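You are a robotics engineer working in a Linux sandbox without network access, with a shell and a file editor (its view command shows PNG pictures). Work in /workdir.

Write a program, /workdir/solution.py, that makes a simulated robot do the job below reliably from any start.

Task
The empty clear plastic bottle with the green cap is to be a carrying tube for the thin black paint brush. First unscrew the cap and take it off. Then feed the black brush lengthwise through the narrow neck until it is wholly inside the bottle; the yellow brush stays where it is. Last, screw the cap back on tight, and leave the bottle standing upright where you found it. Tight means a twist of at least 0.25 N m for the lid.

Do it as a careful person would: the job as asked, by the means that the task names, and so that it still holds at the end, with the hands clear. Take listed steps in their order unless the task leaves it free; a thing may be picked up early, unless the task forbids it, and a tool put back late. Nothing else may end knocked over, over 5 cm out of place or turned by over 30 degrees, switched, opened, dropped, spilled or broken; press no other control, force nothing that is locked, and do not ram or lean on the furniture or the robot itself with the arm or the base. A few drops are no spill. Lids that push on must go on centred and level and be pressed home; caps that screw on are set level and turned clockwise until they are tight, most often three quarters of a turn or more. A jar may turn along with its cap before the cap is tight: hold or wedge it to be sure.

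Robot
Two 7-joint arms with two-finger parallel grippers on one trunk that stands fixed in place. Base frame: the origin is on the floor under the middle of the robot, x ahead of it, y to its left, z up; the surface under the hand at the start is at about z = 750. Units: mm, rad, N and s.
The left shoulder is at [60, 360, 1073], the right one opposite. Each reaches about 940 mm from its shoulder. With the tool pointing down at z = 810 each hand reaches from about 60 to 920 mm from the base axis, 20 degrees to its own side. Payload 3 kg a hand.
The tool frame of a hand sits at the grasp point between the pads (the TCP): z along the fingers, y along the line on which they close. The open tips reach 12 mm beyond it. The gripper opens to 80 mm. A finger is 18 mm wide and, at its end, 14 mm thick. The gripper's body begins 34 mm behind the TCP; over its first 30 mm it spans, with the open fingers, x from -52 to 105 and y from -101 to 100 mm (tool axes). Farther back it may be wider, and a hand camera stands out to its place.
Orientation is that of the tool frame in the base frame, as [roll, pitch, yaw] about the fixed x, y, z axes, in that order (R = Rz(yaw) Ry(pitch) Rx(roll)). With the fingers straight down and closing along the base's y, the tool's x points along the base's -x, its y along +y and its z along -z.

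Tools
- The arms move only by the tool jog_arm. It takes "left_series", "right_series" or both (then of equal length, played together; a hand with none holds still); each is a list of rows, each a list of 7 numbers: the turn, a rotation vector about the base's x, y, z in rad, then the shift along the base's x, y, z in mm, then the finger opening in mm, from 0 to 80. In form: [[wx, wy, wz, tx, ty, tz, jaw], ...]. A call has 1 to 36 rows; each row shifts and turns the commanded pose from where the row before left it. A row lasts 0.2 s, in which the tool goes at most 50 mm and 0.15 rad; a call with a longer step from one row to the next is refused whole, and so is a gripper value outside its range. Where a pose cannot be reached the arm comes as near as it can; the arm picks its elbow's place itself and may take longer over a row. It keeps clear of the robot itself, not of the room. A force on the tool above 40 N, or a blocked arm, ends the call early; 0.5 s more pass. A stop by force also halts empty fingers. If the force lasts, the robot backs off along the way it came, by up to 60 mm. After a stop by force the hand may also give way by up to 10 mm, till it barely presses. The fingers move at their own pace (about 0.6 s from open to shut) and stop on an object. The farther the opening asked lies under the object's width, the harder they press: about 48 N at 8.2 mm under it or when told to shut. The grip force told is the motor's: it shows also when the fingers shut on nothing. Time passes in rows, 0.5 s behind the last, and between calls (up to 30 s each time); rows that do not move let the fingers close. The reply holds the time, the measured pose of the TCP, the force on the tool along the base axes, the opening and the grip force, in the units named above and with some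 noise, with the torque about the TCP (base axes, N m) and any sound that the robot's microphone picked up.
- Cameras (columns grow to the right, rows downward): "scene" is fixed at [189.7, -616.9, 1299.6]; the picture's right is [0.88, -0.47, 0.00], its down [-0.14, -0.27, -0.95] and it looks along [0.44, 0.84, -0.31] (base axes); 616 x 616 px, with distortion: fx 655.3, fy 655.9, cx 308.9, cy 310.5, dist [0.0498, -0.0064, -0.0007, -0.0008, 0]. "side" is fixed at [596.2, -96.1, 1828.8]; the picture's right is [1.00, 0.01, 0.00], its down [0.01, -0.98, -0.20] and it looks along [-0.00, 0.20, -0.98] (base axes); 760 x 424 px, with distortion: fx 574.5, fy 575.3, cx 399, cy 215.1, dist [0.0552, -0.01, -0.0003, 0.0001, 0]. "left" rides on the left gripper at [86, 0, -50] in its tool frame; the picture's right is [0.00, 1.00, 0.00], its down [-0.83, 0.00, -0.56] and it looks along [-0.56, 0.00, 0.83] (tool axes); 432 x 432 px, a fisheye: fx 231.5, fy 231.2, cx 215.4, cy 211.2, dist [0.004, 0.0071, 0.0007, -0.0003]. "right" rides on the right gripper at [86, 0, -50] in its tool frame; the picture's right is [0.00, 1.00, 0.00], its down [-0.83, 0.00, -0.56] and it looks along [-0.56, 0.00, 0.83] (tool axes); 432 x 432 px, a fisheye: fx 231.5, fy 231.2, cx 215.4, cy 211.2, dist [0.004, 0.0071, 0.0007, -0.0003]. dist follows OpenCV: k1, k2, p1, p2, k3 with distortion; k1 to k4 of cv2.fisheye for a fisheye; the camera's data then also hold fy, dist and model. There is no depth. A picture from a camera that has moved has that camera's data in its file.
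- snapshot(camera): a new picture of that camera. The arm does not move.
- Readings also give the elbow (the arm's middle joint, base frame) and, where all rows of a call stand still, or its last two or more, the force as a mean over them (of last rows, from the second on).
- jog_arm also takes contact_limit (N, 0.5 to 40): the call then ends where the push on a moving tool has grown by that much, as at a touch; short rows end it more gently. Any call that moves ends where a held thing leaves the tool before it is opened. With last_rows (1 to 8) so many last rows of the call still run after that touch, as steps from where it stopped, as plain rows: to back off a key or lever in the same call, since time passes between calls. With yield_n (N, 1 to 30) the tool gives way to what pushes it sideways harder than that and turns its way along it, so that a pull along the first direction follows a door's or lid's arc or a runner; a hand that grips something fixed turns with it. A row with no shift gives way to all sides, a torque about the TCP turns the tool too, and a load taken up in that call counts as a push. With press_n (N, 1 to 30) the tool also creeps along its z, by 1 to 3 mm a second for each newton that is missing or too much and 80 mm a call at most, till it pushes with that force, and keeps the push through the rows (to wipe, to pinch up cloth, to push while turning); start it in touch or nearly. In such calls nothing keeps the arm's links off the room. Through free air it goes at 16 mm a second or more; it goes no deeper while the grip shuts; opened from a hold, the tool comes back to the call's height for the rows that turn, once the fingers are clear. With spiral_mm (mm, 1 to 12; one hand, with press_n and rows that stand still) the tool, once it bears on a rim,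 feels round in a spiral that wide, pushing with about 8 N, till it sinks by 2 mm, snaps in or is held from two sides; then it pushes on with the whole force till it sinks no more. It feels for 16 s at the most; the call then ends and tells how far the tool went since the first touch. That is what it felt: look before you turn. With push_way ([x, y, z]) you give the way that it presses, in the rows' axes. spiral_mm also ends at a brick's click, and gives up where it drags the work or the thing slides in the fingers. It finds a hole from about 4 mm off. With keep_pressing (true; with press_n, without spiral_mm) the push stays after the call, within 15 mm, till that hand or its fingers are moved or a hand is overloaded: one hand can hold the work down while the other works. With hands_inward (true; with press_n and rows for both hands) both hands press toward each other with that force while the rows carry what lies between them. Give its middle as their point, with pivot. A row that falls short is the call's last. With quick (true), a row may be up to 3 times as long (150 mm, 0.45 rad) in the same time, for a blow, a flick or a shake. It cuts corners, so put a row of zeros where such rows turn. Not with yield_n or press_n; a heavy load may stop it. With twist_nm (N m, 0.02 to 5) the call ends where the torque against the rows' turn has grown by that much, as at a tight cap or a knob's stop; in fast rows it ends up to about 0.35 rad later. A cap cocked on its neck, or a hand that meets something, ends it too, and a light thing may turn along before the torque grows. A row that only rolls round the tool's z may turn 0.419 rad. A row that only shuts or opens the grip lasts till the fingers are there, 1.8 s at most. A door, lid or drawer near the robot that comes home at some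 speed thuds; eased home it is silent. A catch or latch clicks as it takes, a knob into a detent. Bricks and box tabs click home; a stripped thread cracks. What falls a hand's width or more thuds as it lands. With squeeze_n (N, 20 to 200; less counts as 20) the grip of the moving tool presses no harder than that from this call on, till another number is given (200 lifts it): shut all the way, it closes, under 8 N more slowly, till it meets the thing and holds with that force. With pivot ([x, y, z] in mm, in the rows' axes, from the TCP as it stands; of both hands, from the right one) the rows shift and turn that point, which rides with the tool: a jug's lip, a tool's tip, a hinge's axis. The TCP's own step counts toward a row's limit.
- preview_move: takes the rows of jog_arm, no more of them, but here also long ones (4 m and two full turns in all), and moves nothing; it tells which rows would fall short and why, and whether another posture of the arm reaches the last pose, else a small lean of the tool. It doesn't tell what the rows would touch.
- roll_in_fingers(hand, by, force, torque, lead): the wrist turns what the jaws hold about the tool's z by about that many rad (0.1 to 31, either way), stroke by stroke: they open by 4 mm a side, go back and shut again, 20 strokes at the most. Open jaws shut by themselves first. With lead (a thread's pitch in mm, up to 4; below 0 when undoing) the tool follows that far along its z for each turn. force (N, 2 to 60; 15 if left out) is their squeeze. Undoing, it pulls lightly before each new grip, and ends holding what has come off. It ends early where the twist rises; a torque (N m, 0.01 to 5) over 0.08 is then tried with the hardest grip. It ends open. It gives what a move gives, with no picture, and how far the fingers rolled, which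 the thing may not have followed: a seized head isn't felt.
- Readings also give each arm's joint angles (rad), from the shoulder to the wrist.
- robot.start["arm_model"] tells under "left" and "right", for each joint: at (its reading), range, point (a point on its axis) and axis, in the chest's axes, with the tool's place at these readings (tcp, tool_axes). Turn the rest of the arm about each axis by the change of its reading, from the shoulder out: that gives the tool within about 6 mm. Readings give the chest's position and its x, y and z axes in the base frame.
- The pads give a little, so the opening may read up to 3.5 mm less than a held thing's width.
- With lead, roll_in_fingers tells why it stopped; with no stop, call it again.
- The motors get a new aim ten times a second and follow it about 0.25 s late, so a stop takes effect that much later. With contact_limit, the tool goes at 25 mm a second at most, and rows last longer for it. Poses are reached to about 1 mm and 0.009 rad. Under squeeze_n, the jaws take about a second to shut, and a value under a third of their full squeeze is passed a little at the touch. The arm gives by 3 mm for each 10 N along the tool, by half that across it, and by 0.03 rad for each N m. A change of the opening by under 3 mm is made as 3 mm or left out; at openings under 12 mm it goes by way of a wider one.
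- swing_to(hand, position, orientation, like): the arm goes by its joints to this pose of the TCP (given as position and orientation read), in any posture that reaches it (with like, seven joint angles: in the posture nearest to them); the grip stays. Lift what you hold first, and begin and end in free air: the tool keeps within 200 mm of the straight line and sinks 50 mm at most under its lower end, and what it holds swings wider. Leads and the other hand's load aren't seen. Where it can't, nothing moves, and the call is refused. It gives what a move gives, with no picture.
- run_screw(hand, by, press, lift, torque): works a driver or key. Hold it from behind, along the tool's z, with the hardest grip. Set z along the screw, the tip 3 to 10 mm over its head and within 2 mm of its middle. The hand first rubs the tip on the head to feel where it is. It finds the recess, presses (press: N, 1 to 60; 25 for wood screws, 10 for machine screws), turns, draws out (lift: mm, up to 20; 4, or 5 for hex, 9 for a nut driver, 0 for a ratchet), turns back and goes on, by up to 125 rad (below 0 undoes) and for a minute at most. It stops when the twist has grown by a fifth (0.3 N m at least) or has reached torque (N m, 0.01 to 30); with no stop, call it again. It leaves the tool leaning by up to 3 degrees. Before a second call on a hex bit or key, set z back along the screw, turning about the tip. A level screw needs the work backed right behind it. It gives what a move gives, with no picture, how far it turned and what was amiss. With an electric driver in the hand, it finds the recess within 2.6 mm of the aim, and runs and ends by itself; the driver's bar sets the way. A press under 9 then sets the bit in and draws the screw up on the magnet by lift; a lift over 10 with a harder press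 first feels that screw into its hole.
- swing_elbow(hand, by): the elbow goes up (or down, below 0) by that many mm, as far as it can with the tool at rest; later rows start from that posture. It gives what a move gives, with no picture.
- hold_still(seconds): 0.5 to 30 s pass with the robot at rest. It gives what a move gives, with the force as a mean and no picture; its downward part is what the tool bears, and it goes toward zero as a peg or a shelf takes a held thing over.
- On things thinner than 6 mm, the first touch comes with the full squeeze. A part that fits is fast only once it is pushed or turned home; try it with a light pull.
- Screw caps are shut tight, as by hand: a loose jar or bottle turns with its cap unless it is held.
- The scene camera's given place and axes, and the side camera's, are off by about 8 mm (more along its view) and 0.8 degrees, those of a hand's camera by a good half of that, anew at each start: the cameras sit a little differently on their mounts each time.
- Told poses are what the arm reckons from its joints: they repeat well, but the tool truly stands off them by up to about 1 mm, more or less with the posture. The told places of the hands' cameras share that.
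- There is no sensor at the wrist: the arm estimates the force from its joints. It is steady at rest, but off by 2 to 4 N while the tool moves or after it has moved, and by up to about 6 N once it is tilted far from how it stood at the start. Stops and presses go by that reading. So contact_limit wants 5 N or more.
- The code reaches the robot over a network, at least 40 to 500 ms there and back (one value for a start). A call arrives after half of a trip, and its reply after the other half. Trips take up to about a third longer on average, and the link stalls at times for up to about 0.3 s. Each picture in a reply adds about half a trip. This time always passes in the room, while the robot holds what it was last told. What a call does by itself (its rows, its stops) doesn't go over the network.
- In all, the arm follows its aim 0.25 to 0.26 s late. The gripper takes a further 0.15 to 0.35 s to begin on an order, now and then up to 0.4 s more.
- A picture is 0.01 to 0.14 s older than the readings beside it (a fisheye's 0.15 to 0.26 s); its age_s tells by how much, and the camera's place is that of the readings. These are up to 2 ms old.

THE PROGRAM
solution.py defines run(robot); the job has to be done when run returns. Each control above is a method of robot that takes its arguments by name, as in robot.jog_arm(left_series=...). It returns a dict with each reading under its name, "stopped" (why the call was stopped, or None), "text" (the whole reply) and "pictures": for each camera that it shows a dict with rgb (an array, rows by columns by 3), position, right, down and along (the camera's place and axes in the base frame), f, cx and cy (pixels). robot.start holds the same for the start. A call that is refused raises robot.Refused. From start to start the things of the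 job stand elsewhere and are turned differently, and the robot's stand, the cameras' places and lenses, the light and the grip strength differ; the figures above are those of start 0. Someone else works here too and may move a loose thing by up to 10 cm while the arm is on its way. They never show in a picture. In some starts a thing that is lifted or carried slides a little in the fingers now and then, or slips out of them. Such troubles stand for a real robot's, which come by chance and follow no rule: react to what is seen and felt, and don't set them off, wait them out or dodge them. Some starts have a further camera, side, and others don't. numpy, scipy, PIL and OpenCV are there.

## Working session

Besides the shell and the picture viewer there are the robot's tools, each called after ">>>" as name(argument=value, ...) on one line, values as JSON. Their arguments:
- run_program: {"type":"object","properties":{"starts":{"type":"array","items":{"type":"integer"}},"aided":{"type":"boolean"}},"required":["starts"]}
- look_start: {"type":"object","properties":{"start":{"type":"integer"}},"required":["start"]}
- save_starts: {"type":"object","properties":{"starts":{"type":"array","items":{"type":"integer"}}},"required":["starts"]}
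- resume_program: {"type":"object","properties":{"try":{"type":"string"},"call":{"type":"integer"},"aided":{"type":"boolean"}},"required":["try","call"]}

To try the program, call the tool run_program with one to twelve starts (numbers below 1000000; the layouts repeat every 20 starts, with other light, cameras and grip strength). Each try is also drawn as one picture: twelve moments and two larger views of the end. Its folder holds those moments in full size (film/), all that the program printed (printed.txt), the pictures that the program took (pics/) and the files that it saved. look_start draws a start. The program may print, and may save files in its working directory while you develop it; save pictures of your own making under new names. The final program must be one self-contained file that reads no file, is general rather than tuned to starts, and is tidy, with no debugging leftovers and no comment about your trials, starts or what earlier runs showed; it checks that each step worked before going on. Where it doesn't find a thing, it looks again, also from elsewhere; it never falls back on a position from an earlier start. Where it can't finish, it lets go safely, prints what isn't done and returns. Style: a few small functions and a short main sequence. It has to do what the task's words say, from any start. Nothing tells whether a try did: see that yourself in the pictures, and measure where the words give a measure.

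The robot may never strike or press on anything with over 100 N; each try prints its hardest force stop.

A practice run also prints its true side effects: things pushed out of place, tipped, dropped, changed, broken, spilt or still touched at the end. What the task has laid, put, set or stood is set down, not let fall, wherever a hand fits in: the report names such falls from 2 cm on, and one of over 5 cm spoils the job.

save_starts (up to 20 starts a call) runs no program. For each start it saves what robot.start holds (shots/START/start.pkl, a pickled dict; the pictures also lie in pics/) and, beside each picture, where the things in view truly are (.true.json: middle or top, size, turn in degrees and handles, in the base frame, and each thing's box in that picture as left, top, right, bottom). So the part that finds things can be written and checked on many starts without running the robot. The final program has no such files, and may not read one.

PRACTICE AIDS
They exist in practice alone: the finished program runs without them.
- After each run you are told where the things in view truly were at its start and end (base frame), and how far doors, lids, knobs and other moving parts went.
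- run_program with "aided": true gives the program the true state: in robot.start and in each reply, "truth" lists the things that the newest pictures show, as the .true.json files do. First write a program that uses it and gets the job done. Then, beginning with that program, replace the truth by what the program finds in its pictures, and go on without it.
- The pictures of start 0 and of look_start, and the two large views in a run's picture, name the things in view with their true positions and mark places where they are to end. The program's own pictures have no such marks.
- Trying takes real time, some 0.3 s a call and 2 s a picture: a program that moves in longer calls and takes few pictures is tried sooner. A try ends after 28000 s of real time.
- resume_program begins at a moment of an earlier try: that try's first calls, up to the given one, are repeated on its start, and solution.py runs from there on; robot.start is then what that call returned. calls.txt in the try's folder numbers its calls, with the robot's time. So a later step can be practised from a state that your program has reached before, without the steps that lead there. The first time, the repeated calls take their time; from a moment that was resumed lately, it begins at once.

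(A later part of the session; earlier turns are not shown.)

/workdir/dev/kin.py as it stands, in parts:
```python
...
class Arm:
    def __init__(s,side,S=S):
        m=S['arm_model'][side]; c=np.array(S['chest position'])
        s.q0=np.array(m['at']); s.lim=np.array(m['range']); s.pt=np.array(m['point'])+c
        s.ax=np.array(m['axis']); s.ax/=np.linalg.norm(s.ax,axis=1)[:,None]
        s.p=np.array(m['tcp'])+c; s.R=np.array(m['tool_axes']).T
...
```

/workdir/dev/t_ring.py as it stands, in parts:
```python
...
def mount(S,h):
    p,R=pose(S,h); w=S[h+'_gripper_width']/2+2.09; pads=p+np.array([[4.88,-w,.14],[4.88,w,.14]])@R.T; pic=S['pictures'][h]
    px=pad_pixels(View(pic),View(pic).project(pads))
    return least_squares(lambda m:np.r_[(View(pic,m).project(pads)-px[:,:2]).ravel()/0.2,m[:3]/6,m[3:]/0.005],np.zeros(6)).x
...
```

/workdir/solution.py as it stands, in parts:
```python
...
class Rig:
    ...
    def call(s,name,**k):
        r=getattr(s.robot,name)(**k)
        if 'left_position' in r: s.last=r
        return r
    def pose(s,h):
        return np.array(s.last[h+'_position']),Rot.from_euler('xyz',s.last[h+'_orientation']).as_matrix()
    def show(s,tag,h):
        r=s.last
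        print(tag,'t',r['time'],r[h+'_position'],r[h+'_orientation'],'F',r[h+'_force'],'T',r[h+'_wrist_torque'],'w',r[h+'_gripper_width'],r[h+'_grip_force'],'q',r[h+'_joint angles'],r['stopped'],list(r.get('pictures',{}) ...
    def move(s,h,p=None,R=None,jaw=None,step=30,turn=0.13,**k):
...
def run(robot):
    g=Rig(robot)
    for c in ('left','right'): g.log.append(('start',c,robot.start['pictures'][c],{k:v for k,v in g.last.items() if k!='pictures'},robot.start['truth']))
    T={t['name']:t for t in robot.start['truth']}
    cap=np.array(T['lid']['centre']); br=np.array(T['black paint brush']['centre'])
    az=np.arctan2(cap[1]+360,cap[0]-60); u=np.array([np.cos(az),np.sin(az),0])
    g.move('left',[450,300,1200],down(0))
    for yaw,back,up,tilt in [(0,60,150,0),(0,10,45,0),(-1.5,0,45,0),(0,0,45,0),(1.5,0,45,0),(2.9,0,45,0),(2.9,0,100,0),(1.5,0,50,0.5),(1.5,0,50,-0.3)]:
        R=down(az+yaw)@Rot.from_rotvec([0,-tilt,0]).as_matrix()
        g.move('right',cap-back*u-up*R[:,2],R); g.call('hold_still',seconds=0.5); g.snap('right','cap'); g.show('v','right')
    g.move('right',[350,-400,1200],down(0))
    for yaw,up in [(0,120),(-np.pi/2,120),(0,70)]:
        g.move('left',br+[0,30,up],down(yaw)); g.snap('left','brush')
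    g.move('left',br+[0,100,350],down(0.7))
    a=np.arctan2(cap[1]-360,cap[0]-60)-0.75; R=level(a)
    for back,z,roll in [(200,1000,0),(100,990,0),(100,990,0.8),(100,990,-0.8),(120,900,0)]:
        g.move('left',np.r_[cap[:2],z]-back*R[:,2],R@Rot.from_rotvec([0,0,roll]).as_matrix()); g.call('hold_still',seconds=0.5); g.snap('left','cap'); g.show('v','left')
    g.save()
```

View /tmp/a.png

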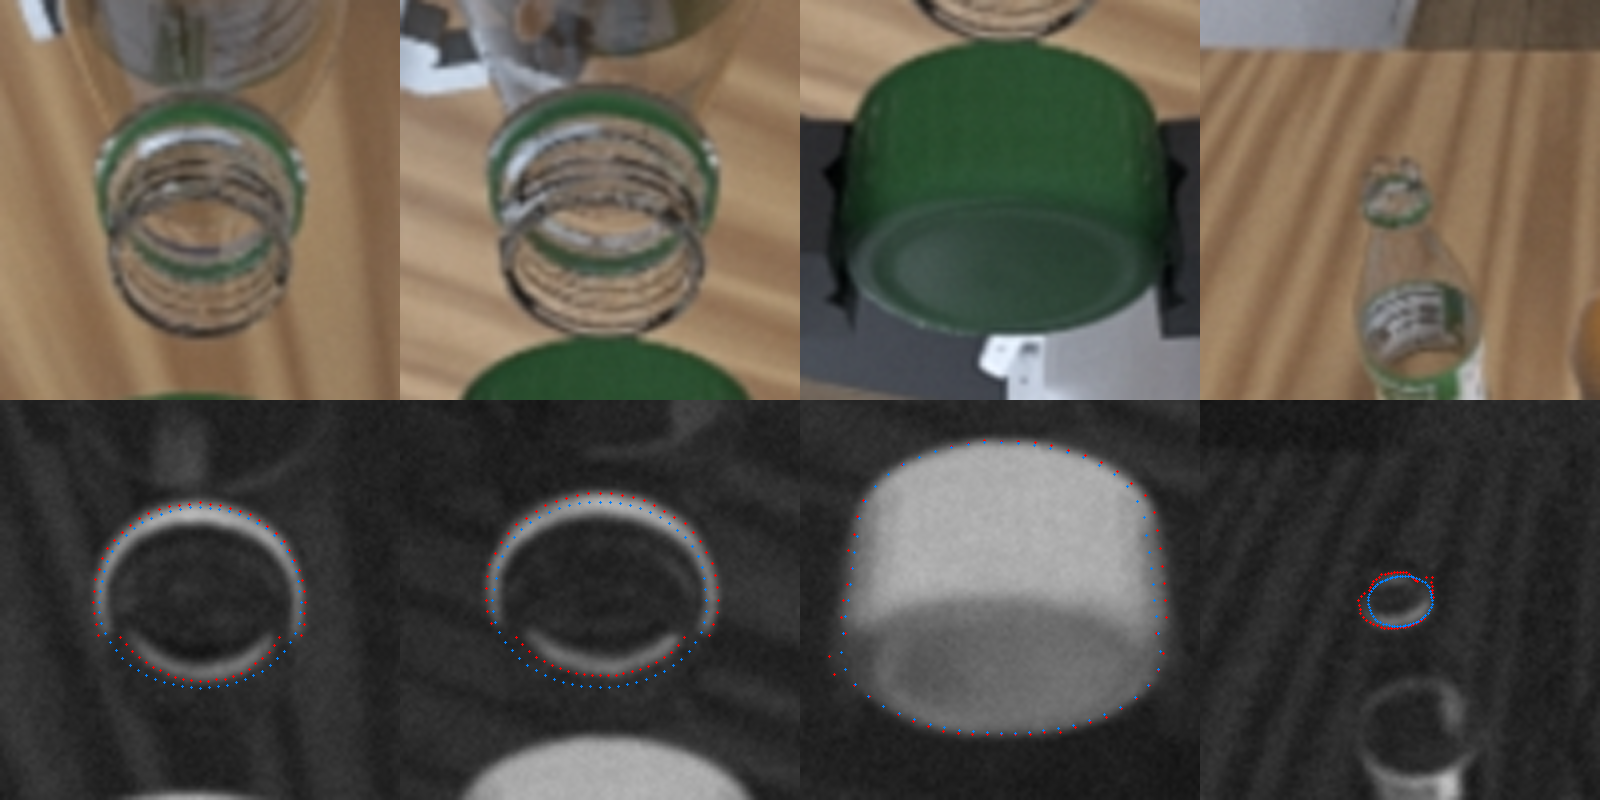

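```bash
cd /workdir
cd dev; cat > main.py <<'EOF'
"""Puts the black paint brush into the bottle and screws the cap back on.

The left hand steadies the bottle from the side and handles the brush. The right hand
turns the cap from above and keeps it meanwhile. Units: mm, rad, N; base frame.
"""
from collections import namedtuple

import cv2
import numpy as np
from scipy import ndimage
from scipy.optimize import least_squares
from scipy.spatial.transform import Rotation

UP = np.array([0.0, 0.0, 1.0])
TABLE_Z = 750.0
FINGER_TIP = 12.5                 # beyond the TCP
PAD_CENTRE = (4.9, 2.1, 0.1)      # tool x, y outside the opening, z

# The bottle is described by its foot, the middle of its base; heights count from there.
Band = namedtuple("Band", "middle radius height hollow")
CAPPED = Band(224.6, 14.7, 20.6, False)     # the green cap together with its seal ring
RING = Band(216.5, 14.5, 4.5, True)         # the green seal ring, which stays on the neck
BODY_GRIP, CAP_GRIP, MOUTH = 116.0, 234.0, 233.0
CAP_MIDDLE, CAP_HEIGHT = 228.0, 15.5

HANDLE_LENGTH = 138.0             # the black part of the brush
FERRULE_GRIP = 12.0               # beyond the handle's thick end
BRUSH_RADIUS = 3.0


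class Setback(Exception):
    """A step did not have the result that it should have."""


# ---------------------------------------------------------------- geometry

def unit(vector):
    return vector / np.linalg.norm(vector)


def turn(rotvec):
    return Rotation.from_rotvec(rotvec).as_matrix()


def heading(angle):
    return np.array([np.cos(angle), np.sin(angle), 0.0])


def circle(count):
    angles = np.arange(count) * 2 * np.pi / count
    return np.c_[np.cos(angles), np.sin(angles)]


def at_height(point, z):
    return np.array([point[0], point[1], z])


def pointing_down(yaw, lean=0.0):
    """Fingers down, the camera looking out toward yaw; lean tips the fingers that way."""
    return turn(UP * yaw) @ turn([0, np.pi - lean, 0])


def pointing_level(yaw):
    """Fingers level toward yaw, the camera on top."""
    return np.c_[UP, np.cross(heading(yaw), UP), heading(yaw)]


# ---------------------------------------------------------------- seeing

SPOKES, NORMALS = circle(60), circle(180)


class View:
    """A picture of a hand camera; mount corrects the camera's told place and axes."""

    def __init__(self, picture, mount):
        self.lens = picture
        self.rgb = picture["rgb"]
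        told = Rotation.from_matrix([picture[k] for k in ("right", "down", "along")]).as_matrix()
        self.origin = picture["position"] + mount[:3] @ told
        self.axes = turn(mount[3:]) @ told

    def project(self, points):
        lens = self.lens
        local = (points - self.origin) @ self.axes.T
        radius = np.hypot(local[..., 0], local[..., 1]) + 1e-9
        angle = np.arctan2(radius, local[..., 2])
        scale = angle * np.polyval([*lens["dist"][::-1], 1], angle ** 2) / radius
        return local[..., :2] * scale[..., None] * [lens["f"], lens["fy"]] + [lens["cx"], lens["cy"]]

    def green(self):
        return self.rgb @ np.array([-0.5, 1.0, -0.5])

    def bright(self):
        return self.rgb.max(2).astype(float)


def sample(image, pixels):
    return ndimage.map_coordinates(image, [pixels[..., 1], pixels[..., 0]], order=1)


def level_grid(centre, half):
    """Points 1 mm apart on a level square."""
    steps = np.arange(-half, half + 1.0)
    return centre + np.stack(np.meshgrid(steps, steps, [0.0], indexing="ij"), -1)[:, :, 0]


def dark_centre(view, pixel, half=55, zoom=3):
    """The middle of the largest dark patch near a pixel."""
    u, v = pixel.round().astype(int) - half
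    patch = view.rgb[v:v + 2 * half, u:u + 2 * half].mean(2)
    dark, light = np.percentile(patch, [4, 60])
    mask = cv2.resize(patch, None, fx=zoom, fy=zoom) < dark + 0.3 * (light - dark)
    labels, count = ndimage.label(ndimage.binary_opening(mask, np.ones((13, 13))))
    if not count:
        raise Setback("a finger pad is not to be seen")
    row, column = ndimage.center_of_mass(labels == np.bincount(labels.ravel())[1:].argmax() + 1)
    return np.array([u, v]) + (np.array([column, row]) + 0.5) / zoom - 0.5


def cylinder(centre, radius, height, axes=np.eye(3)):
    """Points on the two rims of a cylinder along the last of the axes."""
    rim = radius * circle(48)
    ends = [np.c_[rim, np.full(len(rim), z)] for z in (height / 2, -height / 2)]
    return centre + np.vstack(ends) @ axes.T


def outline(view, points, hub):
    """How far the points' convex outline lies from the pixel hub, along each spoke."""
    support = ((view.project(points) - hub) @ NORMALS.T).max(0)
    return (support / np.maximum(SPOKES @ NORMALS.T, 1e-3)).min(1)


def green_edge(view, points, span):
    """Where green ends along each spoke, within span pixels of the points' outline."""
    hub = view.project(points.mean(0))
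    reach = outline(view, points, hub)[:, None] + np.arange(-span - 3, span + 3.1, 0.2)
    profile = sample(view.green(), hub + reach[..., None] * SPOKES[:, None])
    fall = -5 * ndimage.gaussian_filter1d(profile, 5, axis=1, order=1)[:, 15:-15]
    return hub, reach[np.arange(len(SPOKES)), fall.argmax(1) + 15], fall.max(1) > 2.5


def fit_green(views, shape, guess, slack):
    """Fits shape(parameters) to the green outline. Gives the parameters and the share that fits."""
    fitted = guess
    for span in (7, 4, 2.5):
        edges = [green_edge(view, shape(fitted), span) for view in views]
        clear = np.concatenate([edge[2] for edge in edges])

        def misfit(parameters):
            gaps = [outline(view, shape(parameters), hub) - reach
                    for view, (hub, reach, _) in zip(views, edges)]
            return np.r_[np.concatenate(gaps) * clear, (parameters - guess) / slack]

        result = least_squares(misfit, fitted, loss="cauchy", f_scale=span / 4, x_scale=slack)
        fitted = result.x
    return fitted, np.mean(clear & (np.abs(result.fun[:len(clear)]) < 1.2))


def spot_band(views, band, foot, half):
    """The foot, within half of the given one, at which the views best show the band."""
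    grid = level_grid(foot + UP * band.middle, half + 30)
    radius = np.linalg.norm(level_grid(np.zeros(3), 30), axis=2)
    inside = (radius < band.radius + 1) & (radius > (band.radius - 4 if band.hollow else -1))
    outside = (radius > band.radius + (4 if band.hollow else 10)) & (radius < 30)
    if band.hollow:
        outside |= radius < band.radius - 7
    kernel = inside / inside.sum() - outside / outside.sum()
    green = sum(sample(np.clip(view.green(), 0, 40), view.project(grid)) for view in views)
    score = cv2.filter2D(green, -1, kernel)[30:-30, 30:-30]
    return grid[30:-30, 30:-30].reshape(-1, 3)[score.argmax()] - UP * band.middle


def see_bottle(views, band, foot, half=130, z_slack=0.02):
    """The bottle's foot as the views show it, or None."""
    def shape(place):
        return cylinder(place + UP * band.middle, band.radius, band.height)

    guess = spot_band(views, band, foot, half)
    found, share = fit_green(views, shape, guess, np.array([10, 10, z_slack]))
    return found if share > 0.6 else None


def see_brush(view, centre, half):
    """The thin and the thick end of the black handle on the table near centre, or None."""
    grid = level_grid(centre, half)
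    light = sample(view.bright(), view.project(grid))
    darkness = 1 - light / (ndimage.grey_closing(light, size=15) + 1)
    labels, _ = ndimage.label(darkness > 0.42, np.ones((3, 3)))
    for label in np.flatnonzero(np.bincount(labels.ravel()) > 250)[1:]:
        points = grid[labels == label]
        middle = points.mean(0)
        way, across = np.linalg.svd(points - middle, full_matrices=False)[2][:2]
        along = (points - middle) @ way
        if abs(np.ptp(along) - HANDLE_LENGTH) < 14 and np.std((points - middle) @ across) < 3:
            thin, thick = sorted([along.min(), along.max()], key=abs, reverse=True)
            return middle + thin * way, middle + thick * way
    return None


# ---------------------------------------------------------------- the hands

class Hand:
    """An arm with its gripper and camera. Both hands share the newest readings."""

    def __init__(self, robot, side, readings):
        self.robot, self.side, self.readings = robot, side, readings
        self.shoulder = np.add(readings["chest position"], readings["arm_model"][side]["point"][0])
        self.jaw = 80.0
        self.mount = np.zeros(6)

    def reading(self, name):
        return np.array(self.readings[f"{self.side}_{name}"])

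    @property
    def position(self):
        return self.reading("position")

    @property
    def rotation(self):
        return Rotation.from_euler("xyz", self.reading("orientation")).as_matrix()

    def bearing(self, point):
        return np.arctan2(point[1] - self.shoulder[1], point[0] - self.shoulder[0])

    def distance(self, point):
        return np.linalg.norm((point - self.shoulder)[:2])

    def call(self, control, **arguments):
        """Runs a control and gives the reason why it stopped, or None."""
        reply = getattr(self.robot, control)(**arguments)
        self.readings.update(reply)
        return reply["stopped"]

    def jog(self, steps, **options):
        rows = [[*map(float, step), float(self.jaw)] for step in steps]
        for first in range(0, len(rows), 36):
            stopped = self.call("jog_arm", **{f"{self.side}_series": rows[first:first + 36]}, **options)
            if stopped:
                return stopped
        return None

    def glide(self, position, rotation=None, pace=40.0, **options):
        """Goes straight toward a pose, easing in and out; pace is the longest row."""
        rotation = self.rotation if rotation is None else rotation
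        way = np.r_[Rotation.from_matrix(rotation @ self.rotation.T).as_rotvec(), position - self.position]
        count = 1 + int(np.pi / 2 * max(np.linalg.norm(way[:3]) / 0.145, np.linalg.norm(way[3:]) / pace))
        shares = -np.diff(np.cos(np.linspace(0, np.pi, count + 1))) / 2
        return self.jog(np.outer(shares, way), **options)

    def move(self, position, rotation=None, within=3.0, **options):
        """Goes to a pose and makes sure of having come there."""
        for _ in range(3):
            stopped = self.glide(position, rotation, **options)
            if stopped:
                raise Setback(f"the {self.side} hand was stopped: {stopped}")
            if np.linalg.norm(position - self.position) < within:
                return
        if np.linalg.norm(position - self.position) > 3.0:
            raise Setback(f"the {self.side} hand does not reach {position.round()}")

    def touch_down(self, depth):
        """Sinks until it meets something; tells whether it did."""
        return bool(self.jog([[0, 0, 0, 0, 0, -2]] * int(depth / 2), contact_limit=5))

    def open(self, width):
        self.jaw = width
        self.jog([np.zeros(6)])

    def grip(self, force, least, most):
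        """Shuts the fingers and makes sure that a thing of the expected width is in them."""
        self.jaw = 0.0
        self.jog([np.zeros(6)], squeeze_n=force)
        if not least < self.reading("gripper_width") < most:
            raise Setback(f"the {self.side} hand shut to {self.reading('gripper_width')} mm")

    def look(self):
        self.call("hold_still", seconds=0.5)
        return View(self.robot.snapshot(camera=self.side)["pictures"][self.side], self.mount)

    def calibrate(self):
        """Finds how the camera sits on its mount from where it sees the open finger pads."""
        view = self.look()
        x, y, z = PAD_CENTRE
        y += self.reading("gripper_width") / 2
        pads = self.position + np.array([[x, -y, z], [x, y, z]]) @ self.rotation.T
        seen = np.array([dark_centre(view, pixel) for pixel in view.project(pads)])

        def misfit(mount):
            gaps = View(view.lens, mount).project(pads) - seen
            return np.r_[gaps.ravel() / 0.2, mount[:3] / 6, mount[3:] / 0.005]

        result = least_squares(misfit, self.mount)
        if result.cost > 20:
            raise Setback(f"the {self.side} camera does not show its finger pads clearly")
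        self.mount = result.x


# ---------------------------------------------------------------- the steps

class Job:
    """The steps of the job and what is known of the bottle's place."""

    def __init__(self, robot):
        readings = dict(robot.start)
        self.left, self.right = (Hand(robot, side, readings) for side in ("left", "right"))
        self.foot = None

    def side_pose(self):
        return pointing_level(self.left.bearing(self.foot) - 0.75)

    def top_pose(self, twist=0.0):
        return pointing_down(self.right.bearing(self.foot) + twist)

    def find_bottle(self):
        right = self.right
        for x, y in [(450, -200), (650, -200), (550, 50), (400, -420), (650, -420)]:
            right.glide(np.array([x, y, TABLE_Z + 480]), pointing_down(0))
            self.foot = see_bottle([right.look()], CAPPED, np.array([x + 80, y, TABLE_Z]), 280, 3)
            if self.foot is not None:
                return
        raise Setback("the bottle is not to be seen")

    def measure_cap(self):
        right, views = self.right, []
        for twist in (0.8, -0.8):
            right.glide(self.foot + UP * (CAP_GRIP + 45), self.top_pose(twist))
            views.append(right.look())
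        foot = see_bottle(views, CAPPED, self.foot, z_slack=5)
        if foot is None:
            raise Setback("the cap is not where it was seen")
        self.foot = foot

    def hold_bottle(self, band):
        left, rotation = self.left, self.side_pose()
        ahead = rotation[:, 2]
        left.jaw = 80.0
        left.move(self.foot + UP * 270 - 140 * ahead, rotation)
        for back, up in [(110, 230), (75, BODY_GRIP + 50)]:
            left.move(self.foot + UP * up - back * ahead, rotation)
            foot = see_bottle([left.look()], band, self.foot)
            if foot is None:
                raise Setback("the bottle is not where it was seen")
            self.foot = foot
        left.move(self.foot + UP * BODY_GRIP - 60 * ahead, rotation, within=1)
        left.move(self.foot + UP * BODY_GRIP - 3 * ahead, rotation, within=0.5, pace=12)
        left.grip(25, 50, 68)

    def let_go_of_bottle(self):
        left = self.left
        left.open(80)
        left.move(left.position - 70 * left.rotation[:, 2], pace=15)
        left.move(left.position - 60 * left.rotation[:, 2] + UP * 150)

    def take_cap_off(self):
        right = self.right
        self.measure_cap()
        right.jaw = 50.0
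        right.move(self.foot + UP * (CAP_GRIP + 20), self.top_pose(-0.8), within=0.5)
        right.move(self.foot + UP * CAP_GRIP, self.top_pose(-0.8), within=0.4, pace=8)
        right.grip(40, 27, 34)
        for _ in range(3):
            stopped = right.call("roll_in_fingers", hand="right", by=-15, force=30, lead=-3)
            if "come off" in (stopped or ""):
                break
        else:
            raise Setback(f"the cap does not come off: {stopped}")
        right.move(right.position + UP * 25, pace=8)

    def park_cap(self):
        right = self.right
        right.move(right.position + UP * 25 - 30 * heading(right.bearing(self.foot)), self.top_pose(0.8))
        bearing = right.bearing(self.foot) - 240 / right.distance(self.foot)
        place = right.shoulder + min(right.distance(self.foot), 600) * heading(bearing)
        right.move(at_height(place, right.position[2]), pointing_down(bearing))

    def pick_brush(self):
        left, z = self.left, self.foot[2]
        left.jaw = 80.0
        left.move(np.array([450, 250, z + 370]), pointing_down(0.3))
        for x, y in [(480, 170), (650, 170), (480, -50)]:
            left.glide(np.array([x, y, z + 300]), pointing_down(0))
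            ends = see_brush(left.look(), np.array([x + 20, y, z + BRUSH_RADIUS]), 300)
            if ends:
                break
        else:
            raise Setback("the black brush is not to be seen")
        for height in (120, 55):
            thin, thick = ends
            way = unit(thin - thick)
            rotation = pointing_down(np.arctan2(way[1], way[0]))
            left.move(at_height(thick + way * 20, z + height + 60), rotation)
            ends = see_brush(left.look(), (thin + thick) / 2, 200)
            if not ends:
                raise Setback("the black brush is not where it was seen")
        thin, thick = ends
        way = unit(thin - thick)
        rotation = pointing_down(np.arctan2(way[1], way[0]))
        left.jaw = 26.0
        left.move(at_height(thick - way * FERRULE_GRIP, z + FINGER_TIP + 10), rotation, within=0.7)
        if not left.touch_down(18):
            raise Setback("the table was not felt")
        left.jog([[0, 0, 0, 0, 0, 0.7]])
        left.grip(30, 2, 9)
        self.tip = (thin - left.position) @ left.rotation
        left.move(left.position + UP * 40, pace=15)

    def feed_brush(self):
        left, rotation = self.left, self.side_pose()
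        left.move(at_height(left.position, self.foot[2] + 420))
        left.move(np.array([450, 250, self.foot[2] + 420]), pointing_down(0.3))
        left.move(left.position, rotation)
        for back in (150, 80):
            left.move(self.foot + UP * (MOUTH + (20 if back == 150 else 175)) - back * rotation[:, 2], rotation)
            foot = see_bottle([left.look()], RING, self.foot)
            if foot is not None:
                self.foot = foot
        left.move(self.foot + UP * (MOUTH + 20) - rotation @ self.tip, rotation, within=0.7)
        left.look()
        left.move(self.foot + UP * (MOUTH + 13) - rotation[:, 2] * self.tip[2], rotation, pace=12)
        left.open(16)
        left.look()
        left.move(left.position + UP * 20 - 100 * rotation[:, 2])

    def put_cap_on(self):
        right, rotation = self.right, self.top_pose(0.8)
        right.move(self.foot + UP * (CAP_GRIP + 50), rotation, within=0.5)
        foot = see_bottle([right.look()], RING, self.foot, 20)
        if foot is not None:
            self.foot = foot
        right.move(self.foot + UP * (CAP_GRIP + 20), rotation, within=0.3)
        right.touch_down(24)
        if right.position[2] > self.foot[2] + CAP_GRIP + 7:
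            right.jog([np.zeros(6)] * 3, press_n=8, spiral_mm=4)
        if right.position[2] > self.foot[2] + CAP_GRIP + 7:
            raise Setback("the cap does not go onto the neck")
        stopped = right.call("roll_in_fingers", hand="right", by=15, force=30, lead=3, torque=0.45)
        if "torque asked" not in (stopped or ""):
            raise Setback(f"the cap did not get tight: {stopped}")
        right.jaw = 60.0
        right.move(right.position + UP * 45, pace=15)
        right.look()


def run(robot):
    job = Job(robot)
    try:
        job.left.calibrate()
        job.right.calibrate()
        job.left.move(np.array([450, 300, 1200.0]), pointing_down(0.3))
        job.find_bottle()
        job.measure_cap()
        job.hold_bottle(CAPPED)
        job.take_cap_off()
        job.park_cap()
        job.let_go_of_bottle()
        job.pick_brush()
        job.feed_brush()
        job.hold_bottle(RING)
        job.put_cap_on()
        job.let_go_of_bottle()
    except (Setback, robot.Refused) as reason:
        print(f"Not done: {reason}")
EOF
cat > wrap.py <<'EOF'


# ======== development wrapper ========
import pickle as _pk, sys as _sys, traceback as _tb
_LOG = []; _PICS = []; _EXTRA = True
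def _log(*a): _LOG.append(' '.join(str(x) for x in a))
def _where():
    f = _sys._getframe(2); names = []
    while f:
        if isinstance(f.f_locals.get('self'), Job): names.append(f.f_code.co_name)
        f = f.f_back
    return '/'.join(reversed(names))
def _rel(r, h, t):
    R = Rotation.from_euler('xyz', r[h + '_orientation']).as_matrix()
    return ((np.array(t['centre']) - r[h + '_position']) @ R).round(1).tolist()
class _Spy:
    def __init__(s, robot):
        s.r = robot; s.start = robot.start; s.Refused = robot.Refused; s.last = robot.start; s.n = 0
    def truth(s, r):
        if 'truth' in r:
            out = []
            for t in r['truth']:
                n = t['name']
                if n[0] == 'y': continue
                e = ''
                if n == 'lid' and s.last['right_gripper_width'] < 34: e = 'inR%s' % _rel(s.last, 'right', t)
                if n[0] == 'b' and s.last['left_gripper_width'] < 10: e = 'inL%s' % _rel(s.last, 'left', t)
                out.append('%s%s y%d t%d %s' % (n[:4], [int(x) for x in t['centre']], t['yaw'], t['tilt'], e))
            _log('      truth', ' | '.join(out))
    def __getattr__(s, name):
        def f(**k):
            w = _where()
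            try: r = getattr(s.r, name)(**k)
            except s.Refused as e:
                _log('REFUSED', w, name, e); raise
            s.n += 1
            if name == 'snapshot':
                _PICS.append((w, k['camera'], r['pictures'][k['camera']], {a: b for a, b in s.last.items() if a != 'pictures'}, r.get('truth')))
                _log('%3d' % s.n, w, 'snap', k['camera'], '#%d' % (len(_PICS) - 1)); s.truth(r)
                return r
            if name == 'preview_move':
                _log('%3d' % s.n, w, name, r['text']); return r
            s.last = r
            if name == 'hold_still': return r
            h = k.get('hand') or ('left' if 'left_series' in k else 'right')
            ex = [l for l in r['text'].split('\n') if not l.startswith(('left', 'right', 'chest', 'time', 'stopped'))]
            o = {a: b for a, b in k.items() if 'series' not in a and a != 'hand'}
            _log('%3d' % s.n, 't%.0f' % r['time'], w, name[:4], h[0].upper(), r[h + '_position'], 'w', r[h + '_gripper_width'], 'F', r[h + '_force'], 'Tz', r[h + '_wrist_torque'][2],
                 'q', np.round(r[h + '_joint angles'], 1).tolist(), o or '', ex or '', 'STOP ' + r['stopped'] if r['stopped'] else '')
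            return r
        return f
def _watch(name):
    g = globals()[name]
    def f(*a, **k):
        r = g(*a, **k); _log('      ', name, None if r is None else ([np.round(x, 2).tolist() for x in r] if isinstance(r, tuple) else np.round(r, 2).tolist())); return r
    globals()[name] = f
for _n in list(globals()):
    if _n == 'fit_green' or _n.startswith('see_'): _watch(_n)
_init = Setback.__init__
def _sb(self, *a):
    _log('SETBACK', *a); _init(self, *a)
Setback.__init__ = _sb
_run = run
def run(robot):
    try: _run(_Spy(robot))
    except Exception: _log(_tb.format_exc()); print(_tb.format_exc()[-600:])
    open('log.txt', 'w').write('\n'.join(_LOG) + '\n'); _pk.dump(_PICS, open('log.pkl', 'wb'))
    n = [l[:90] for l in _LOG if l.startswith(('SETBACK', 'REFUSED'))]
    if n: print(n[:4])
EOF
cat > build.sh <<'EOF'
#!/bin/bash
cd /workdir
if [ "$1" = dev ]; then cat dev/main.py dev/wrap.py $2 > solution.py; else cp dev/main.py solution.py; fi
python3 -c "import ast;ast.parse(open('solution.py').read())"
EOF
chmod +x build.sh; ./build.sh dev; python3 -c "
from main import *
print(pointing_down(0).round(2),pointing_down(0,0.3).round(2),pointing_level(0))"
```

```text
[[-1.  0.  0.]
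 [ 0.  1.  0.]
 [-0.  0. -1.]] [[-0.96  0.    0.3 ]
 [ 0.    1.    0.  ]
 [-0.3   0.   -0.96]] [[ 0.  0.  1.]
 [ 0. -1.  0.]
 [ 1.  0.  0.]]
```

>>> run_program(starts=[7,4], aided=true)

```text
start 7: the program ran to its end; ended at 91 s after 39 calls; force stops 0; side effects: soda is still touched; picture: runs/007_start7/film.png
truly, at the start (base frame, mm): soda bottle middle [570.0, -54.0, 866.0], turned 154.0 degrees; black paint brush middle [480.0, 150.0, 753.0], turned 180.0 degrees; lid middle [570.0, -54.0, 978.0], turned 154.0 degrees
truly, at the end (base frame, mm): soda bottle middle [569.0, -54.0, 867.0], turned 153.0 degrees; black paint brush middle [480.0, 150.0, 753.0], turned 180.0 degrees; lid middle [596.0, -239.0, 768.0], turned -118.0 degrees; yellow paint brush middle [620.0, 190.0, 753.0], turned 180.0 degrees
Not done: the right hand was stopped: stopped in row 11 (right hand): the held thing left the tool; the commanded pose is now the measured one
['SETBACK the right hand was stopped: stopped in row 11 (right hand): the held thing left th']

start 4: the program ran to its end; ended at 77 s after 44 calls; force stops 0; side effects: soda is still touched; soda/cap is still touched; picture: runs/007_start4/film.png
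truly, at the start (base frame, mm): soda bottle middle [337.0, -244.0, 866.0], turned 9.0 degrees; black paint brush middle [480.0, 150.0, 753.0], turned -180.0 degrees; lid middle [337.0, -244.0, 978.0], turned 9.0 degrees
truly, at the end (base frame, mm): soda bottle middle [337.0, -243.0, 867.0], turned 8.0 degrees; black paint brush middle [480.0, 150.0, 753.0], turned -180.0 degrees; lid middle [329.0, -238.0, 1019.0], turned -36.0 degrees
Not done: the right hand does not reach [ 309. -255. 1042.]
['SETBACK the right hand does not reach [ 309. -255. 1042.]']
```

```bash
cd /workdir; ls; ls runs; cat dev/build.sh; cat dev/wrap.py
```

```text
dev
pics
runs
shots
solution.py
start0
002_start7
003_start7
004_start7
005_start7
006_start1
006_start11
006_start12
006_start14
006_start17
006_start2
006_start6
006_start8
007_start4
007_start7
#!/bin/bash
cd /workdir
if [ "$1" = dev ]; then cat dev/main.py dev/wrap.py $2 > solution.py; else cp dev/main.py solution.py; fi
python3 -c "import ast;ast.parse(open('solution.py').read())"


# ======== development wrapper ========
import pickle as _pk, sys as _sys, traceback as _tb
_LOG = []; _PICS = []; _EXTRA = True
def _log(*a): _LOG.append(' '.join(str(x) for x in a))
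def _where():
    f = _sys._getframe(2); names = []
    while f:
        if isinstance(f.f_locals.get('self'), Job): names.append(f.f_code.co_name)
        f = f.f_back
    return '/'.join(reversed(names))
def _rel(r, h, t):
    R = Rotation.from_euler('xyz', r[h + '_orientation']).as_matrix()
    return ((np.array(t['centre']) - r[h + '_position']) @ R).round(1).tolist()
class _Spy:
    def __init__(s, robot):
        s.r = robot; s.start = robot.start; s.Refused = robot.Refused; s.last = robot.start; s.n = 0
    def truth(s, r):
        if 'truth' in r:
            out = []
            for t in r['truth']:
                n = t['name']
                if n[0] == 'y': continue
                e = ''
                if n == 'lid' and s.last['right_gripper_width'] < 34: e = 'inR%s' % _rel(s.last, 'right', t)
                if n[0] == 'b' and s.last['left_gripper_width'] < 10: e = 'inL%s' % _rel(s.last, 'left', t)
                out.append('%s%s y%d t%d %s' % (n[:4], [int(x) for x in t['centre']], t['yaw'], t['tilt'], e))
            _log('      truth', ' | '.join(out))
    def __getattr__(s, name):
        def f(**k):
            w = _where()
            try: r = getattr(s.r, name)(**k)
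            except s.Refused as e:
                _log('REFUSED', w, name, e); raise
            s.n += 1
            if name == 'snapshot':
                _PICS.append((w, k['camera'], r['pictures'][k['camera']], {a: b for a, b in s.last.items() if a != 'pictures'}, r.get('truth')))
                _log('%3d' % s.n, w, 'snap', k['camera'], '#%d' % (len(_PICS) - 1)); s.truth(r)
                return r
            if name == 'preview_move':
                _log('%3d' % s.n, w, name, r['text']); return r
            s.last = r
            if name == 'hold_still': return r
            h = k.get('hand') or ('left' if 'left_series' in k else 'right')
            ex = [l for l in r['text'].split('\n') if not l.startswith(('left', 'right', 'chest', 'time', 'stopped'))]
            o = {a: b for a, b in k.items() if 'series' not in a and a != 'hand'}
            _log('%3d' % s.n, 't%.0f' % r['time'], w, name[:4], h[0].upper(), r[h + '_position'], 'w', r[h + '_gripper_width'], 'F', r[h + '_force'], 'Tz', r[h + '_wrist_torque'][2],
                 'q', np.round(r[h + '_joint angles'], 1).tolist(), o or '', ex or '', 'STOP ' + r['stopped'] if r['stopped'] else '')
            return r
        return f
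def _watch(name):
    g = globals()[name]
    def f(*a, **k):
        r = g(*a, **k); _log('      ', name, None if r is None else ([np.round(x, 2).tolist() for x in r] if isinstance(r, tuple) else np.round(r, 2).tolist())); return r
    globals()[name] = f
for _n in list(globals()):
    if _n == 'fit_green' or _n.startswith('see_'): _watch(_n)
_init = Setback.__init__
def _sb(self, *a):
    _log('SETBACK', *a); _init(self, *a)
Setback.__init__ = _sb
_run = run
def run(robot):
    try: _run(_Spy(robot))
    except Exception: _log(_tb.format_exc()); print(_tb.format_exc()[-600:])
    open('log.txt', 'w').write('\n'.join(_LOG) + '\n'); _pk.dump(_PICS, open('log.pkl', 'wb'))
    n = [l[:90] for l in _LOG if l.startswith(('SETBACK', 'REFUSED'))]
    if n: print(n[:4])
```

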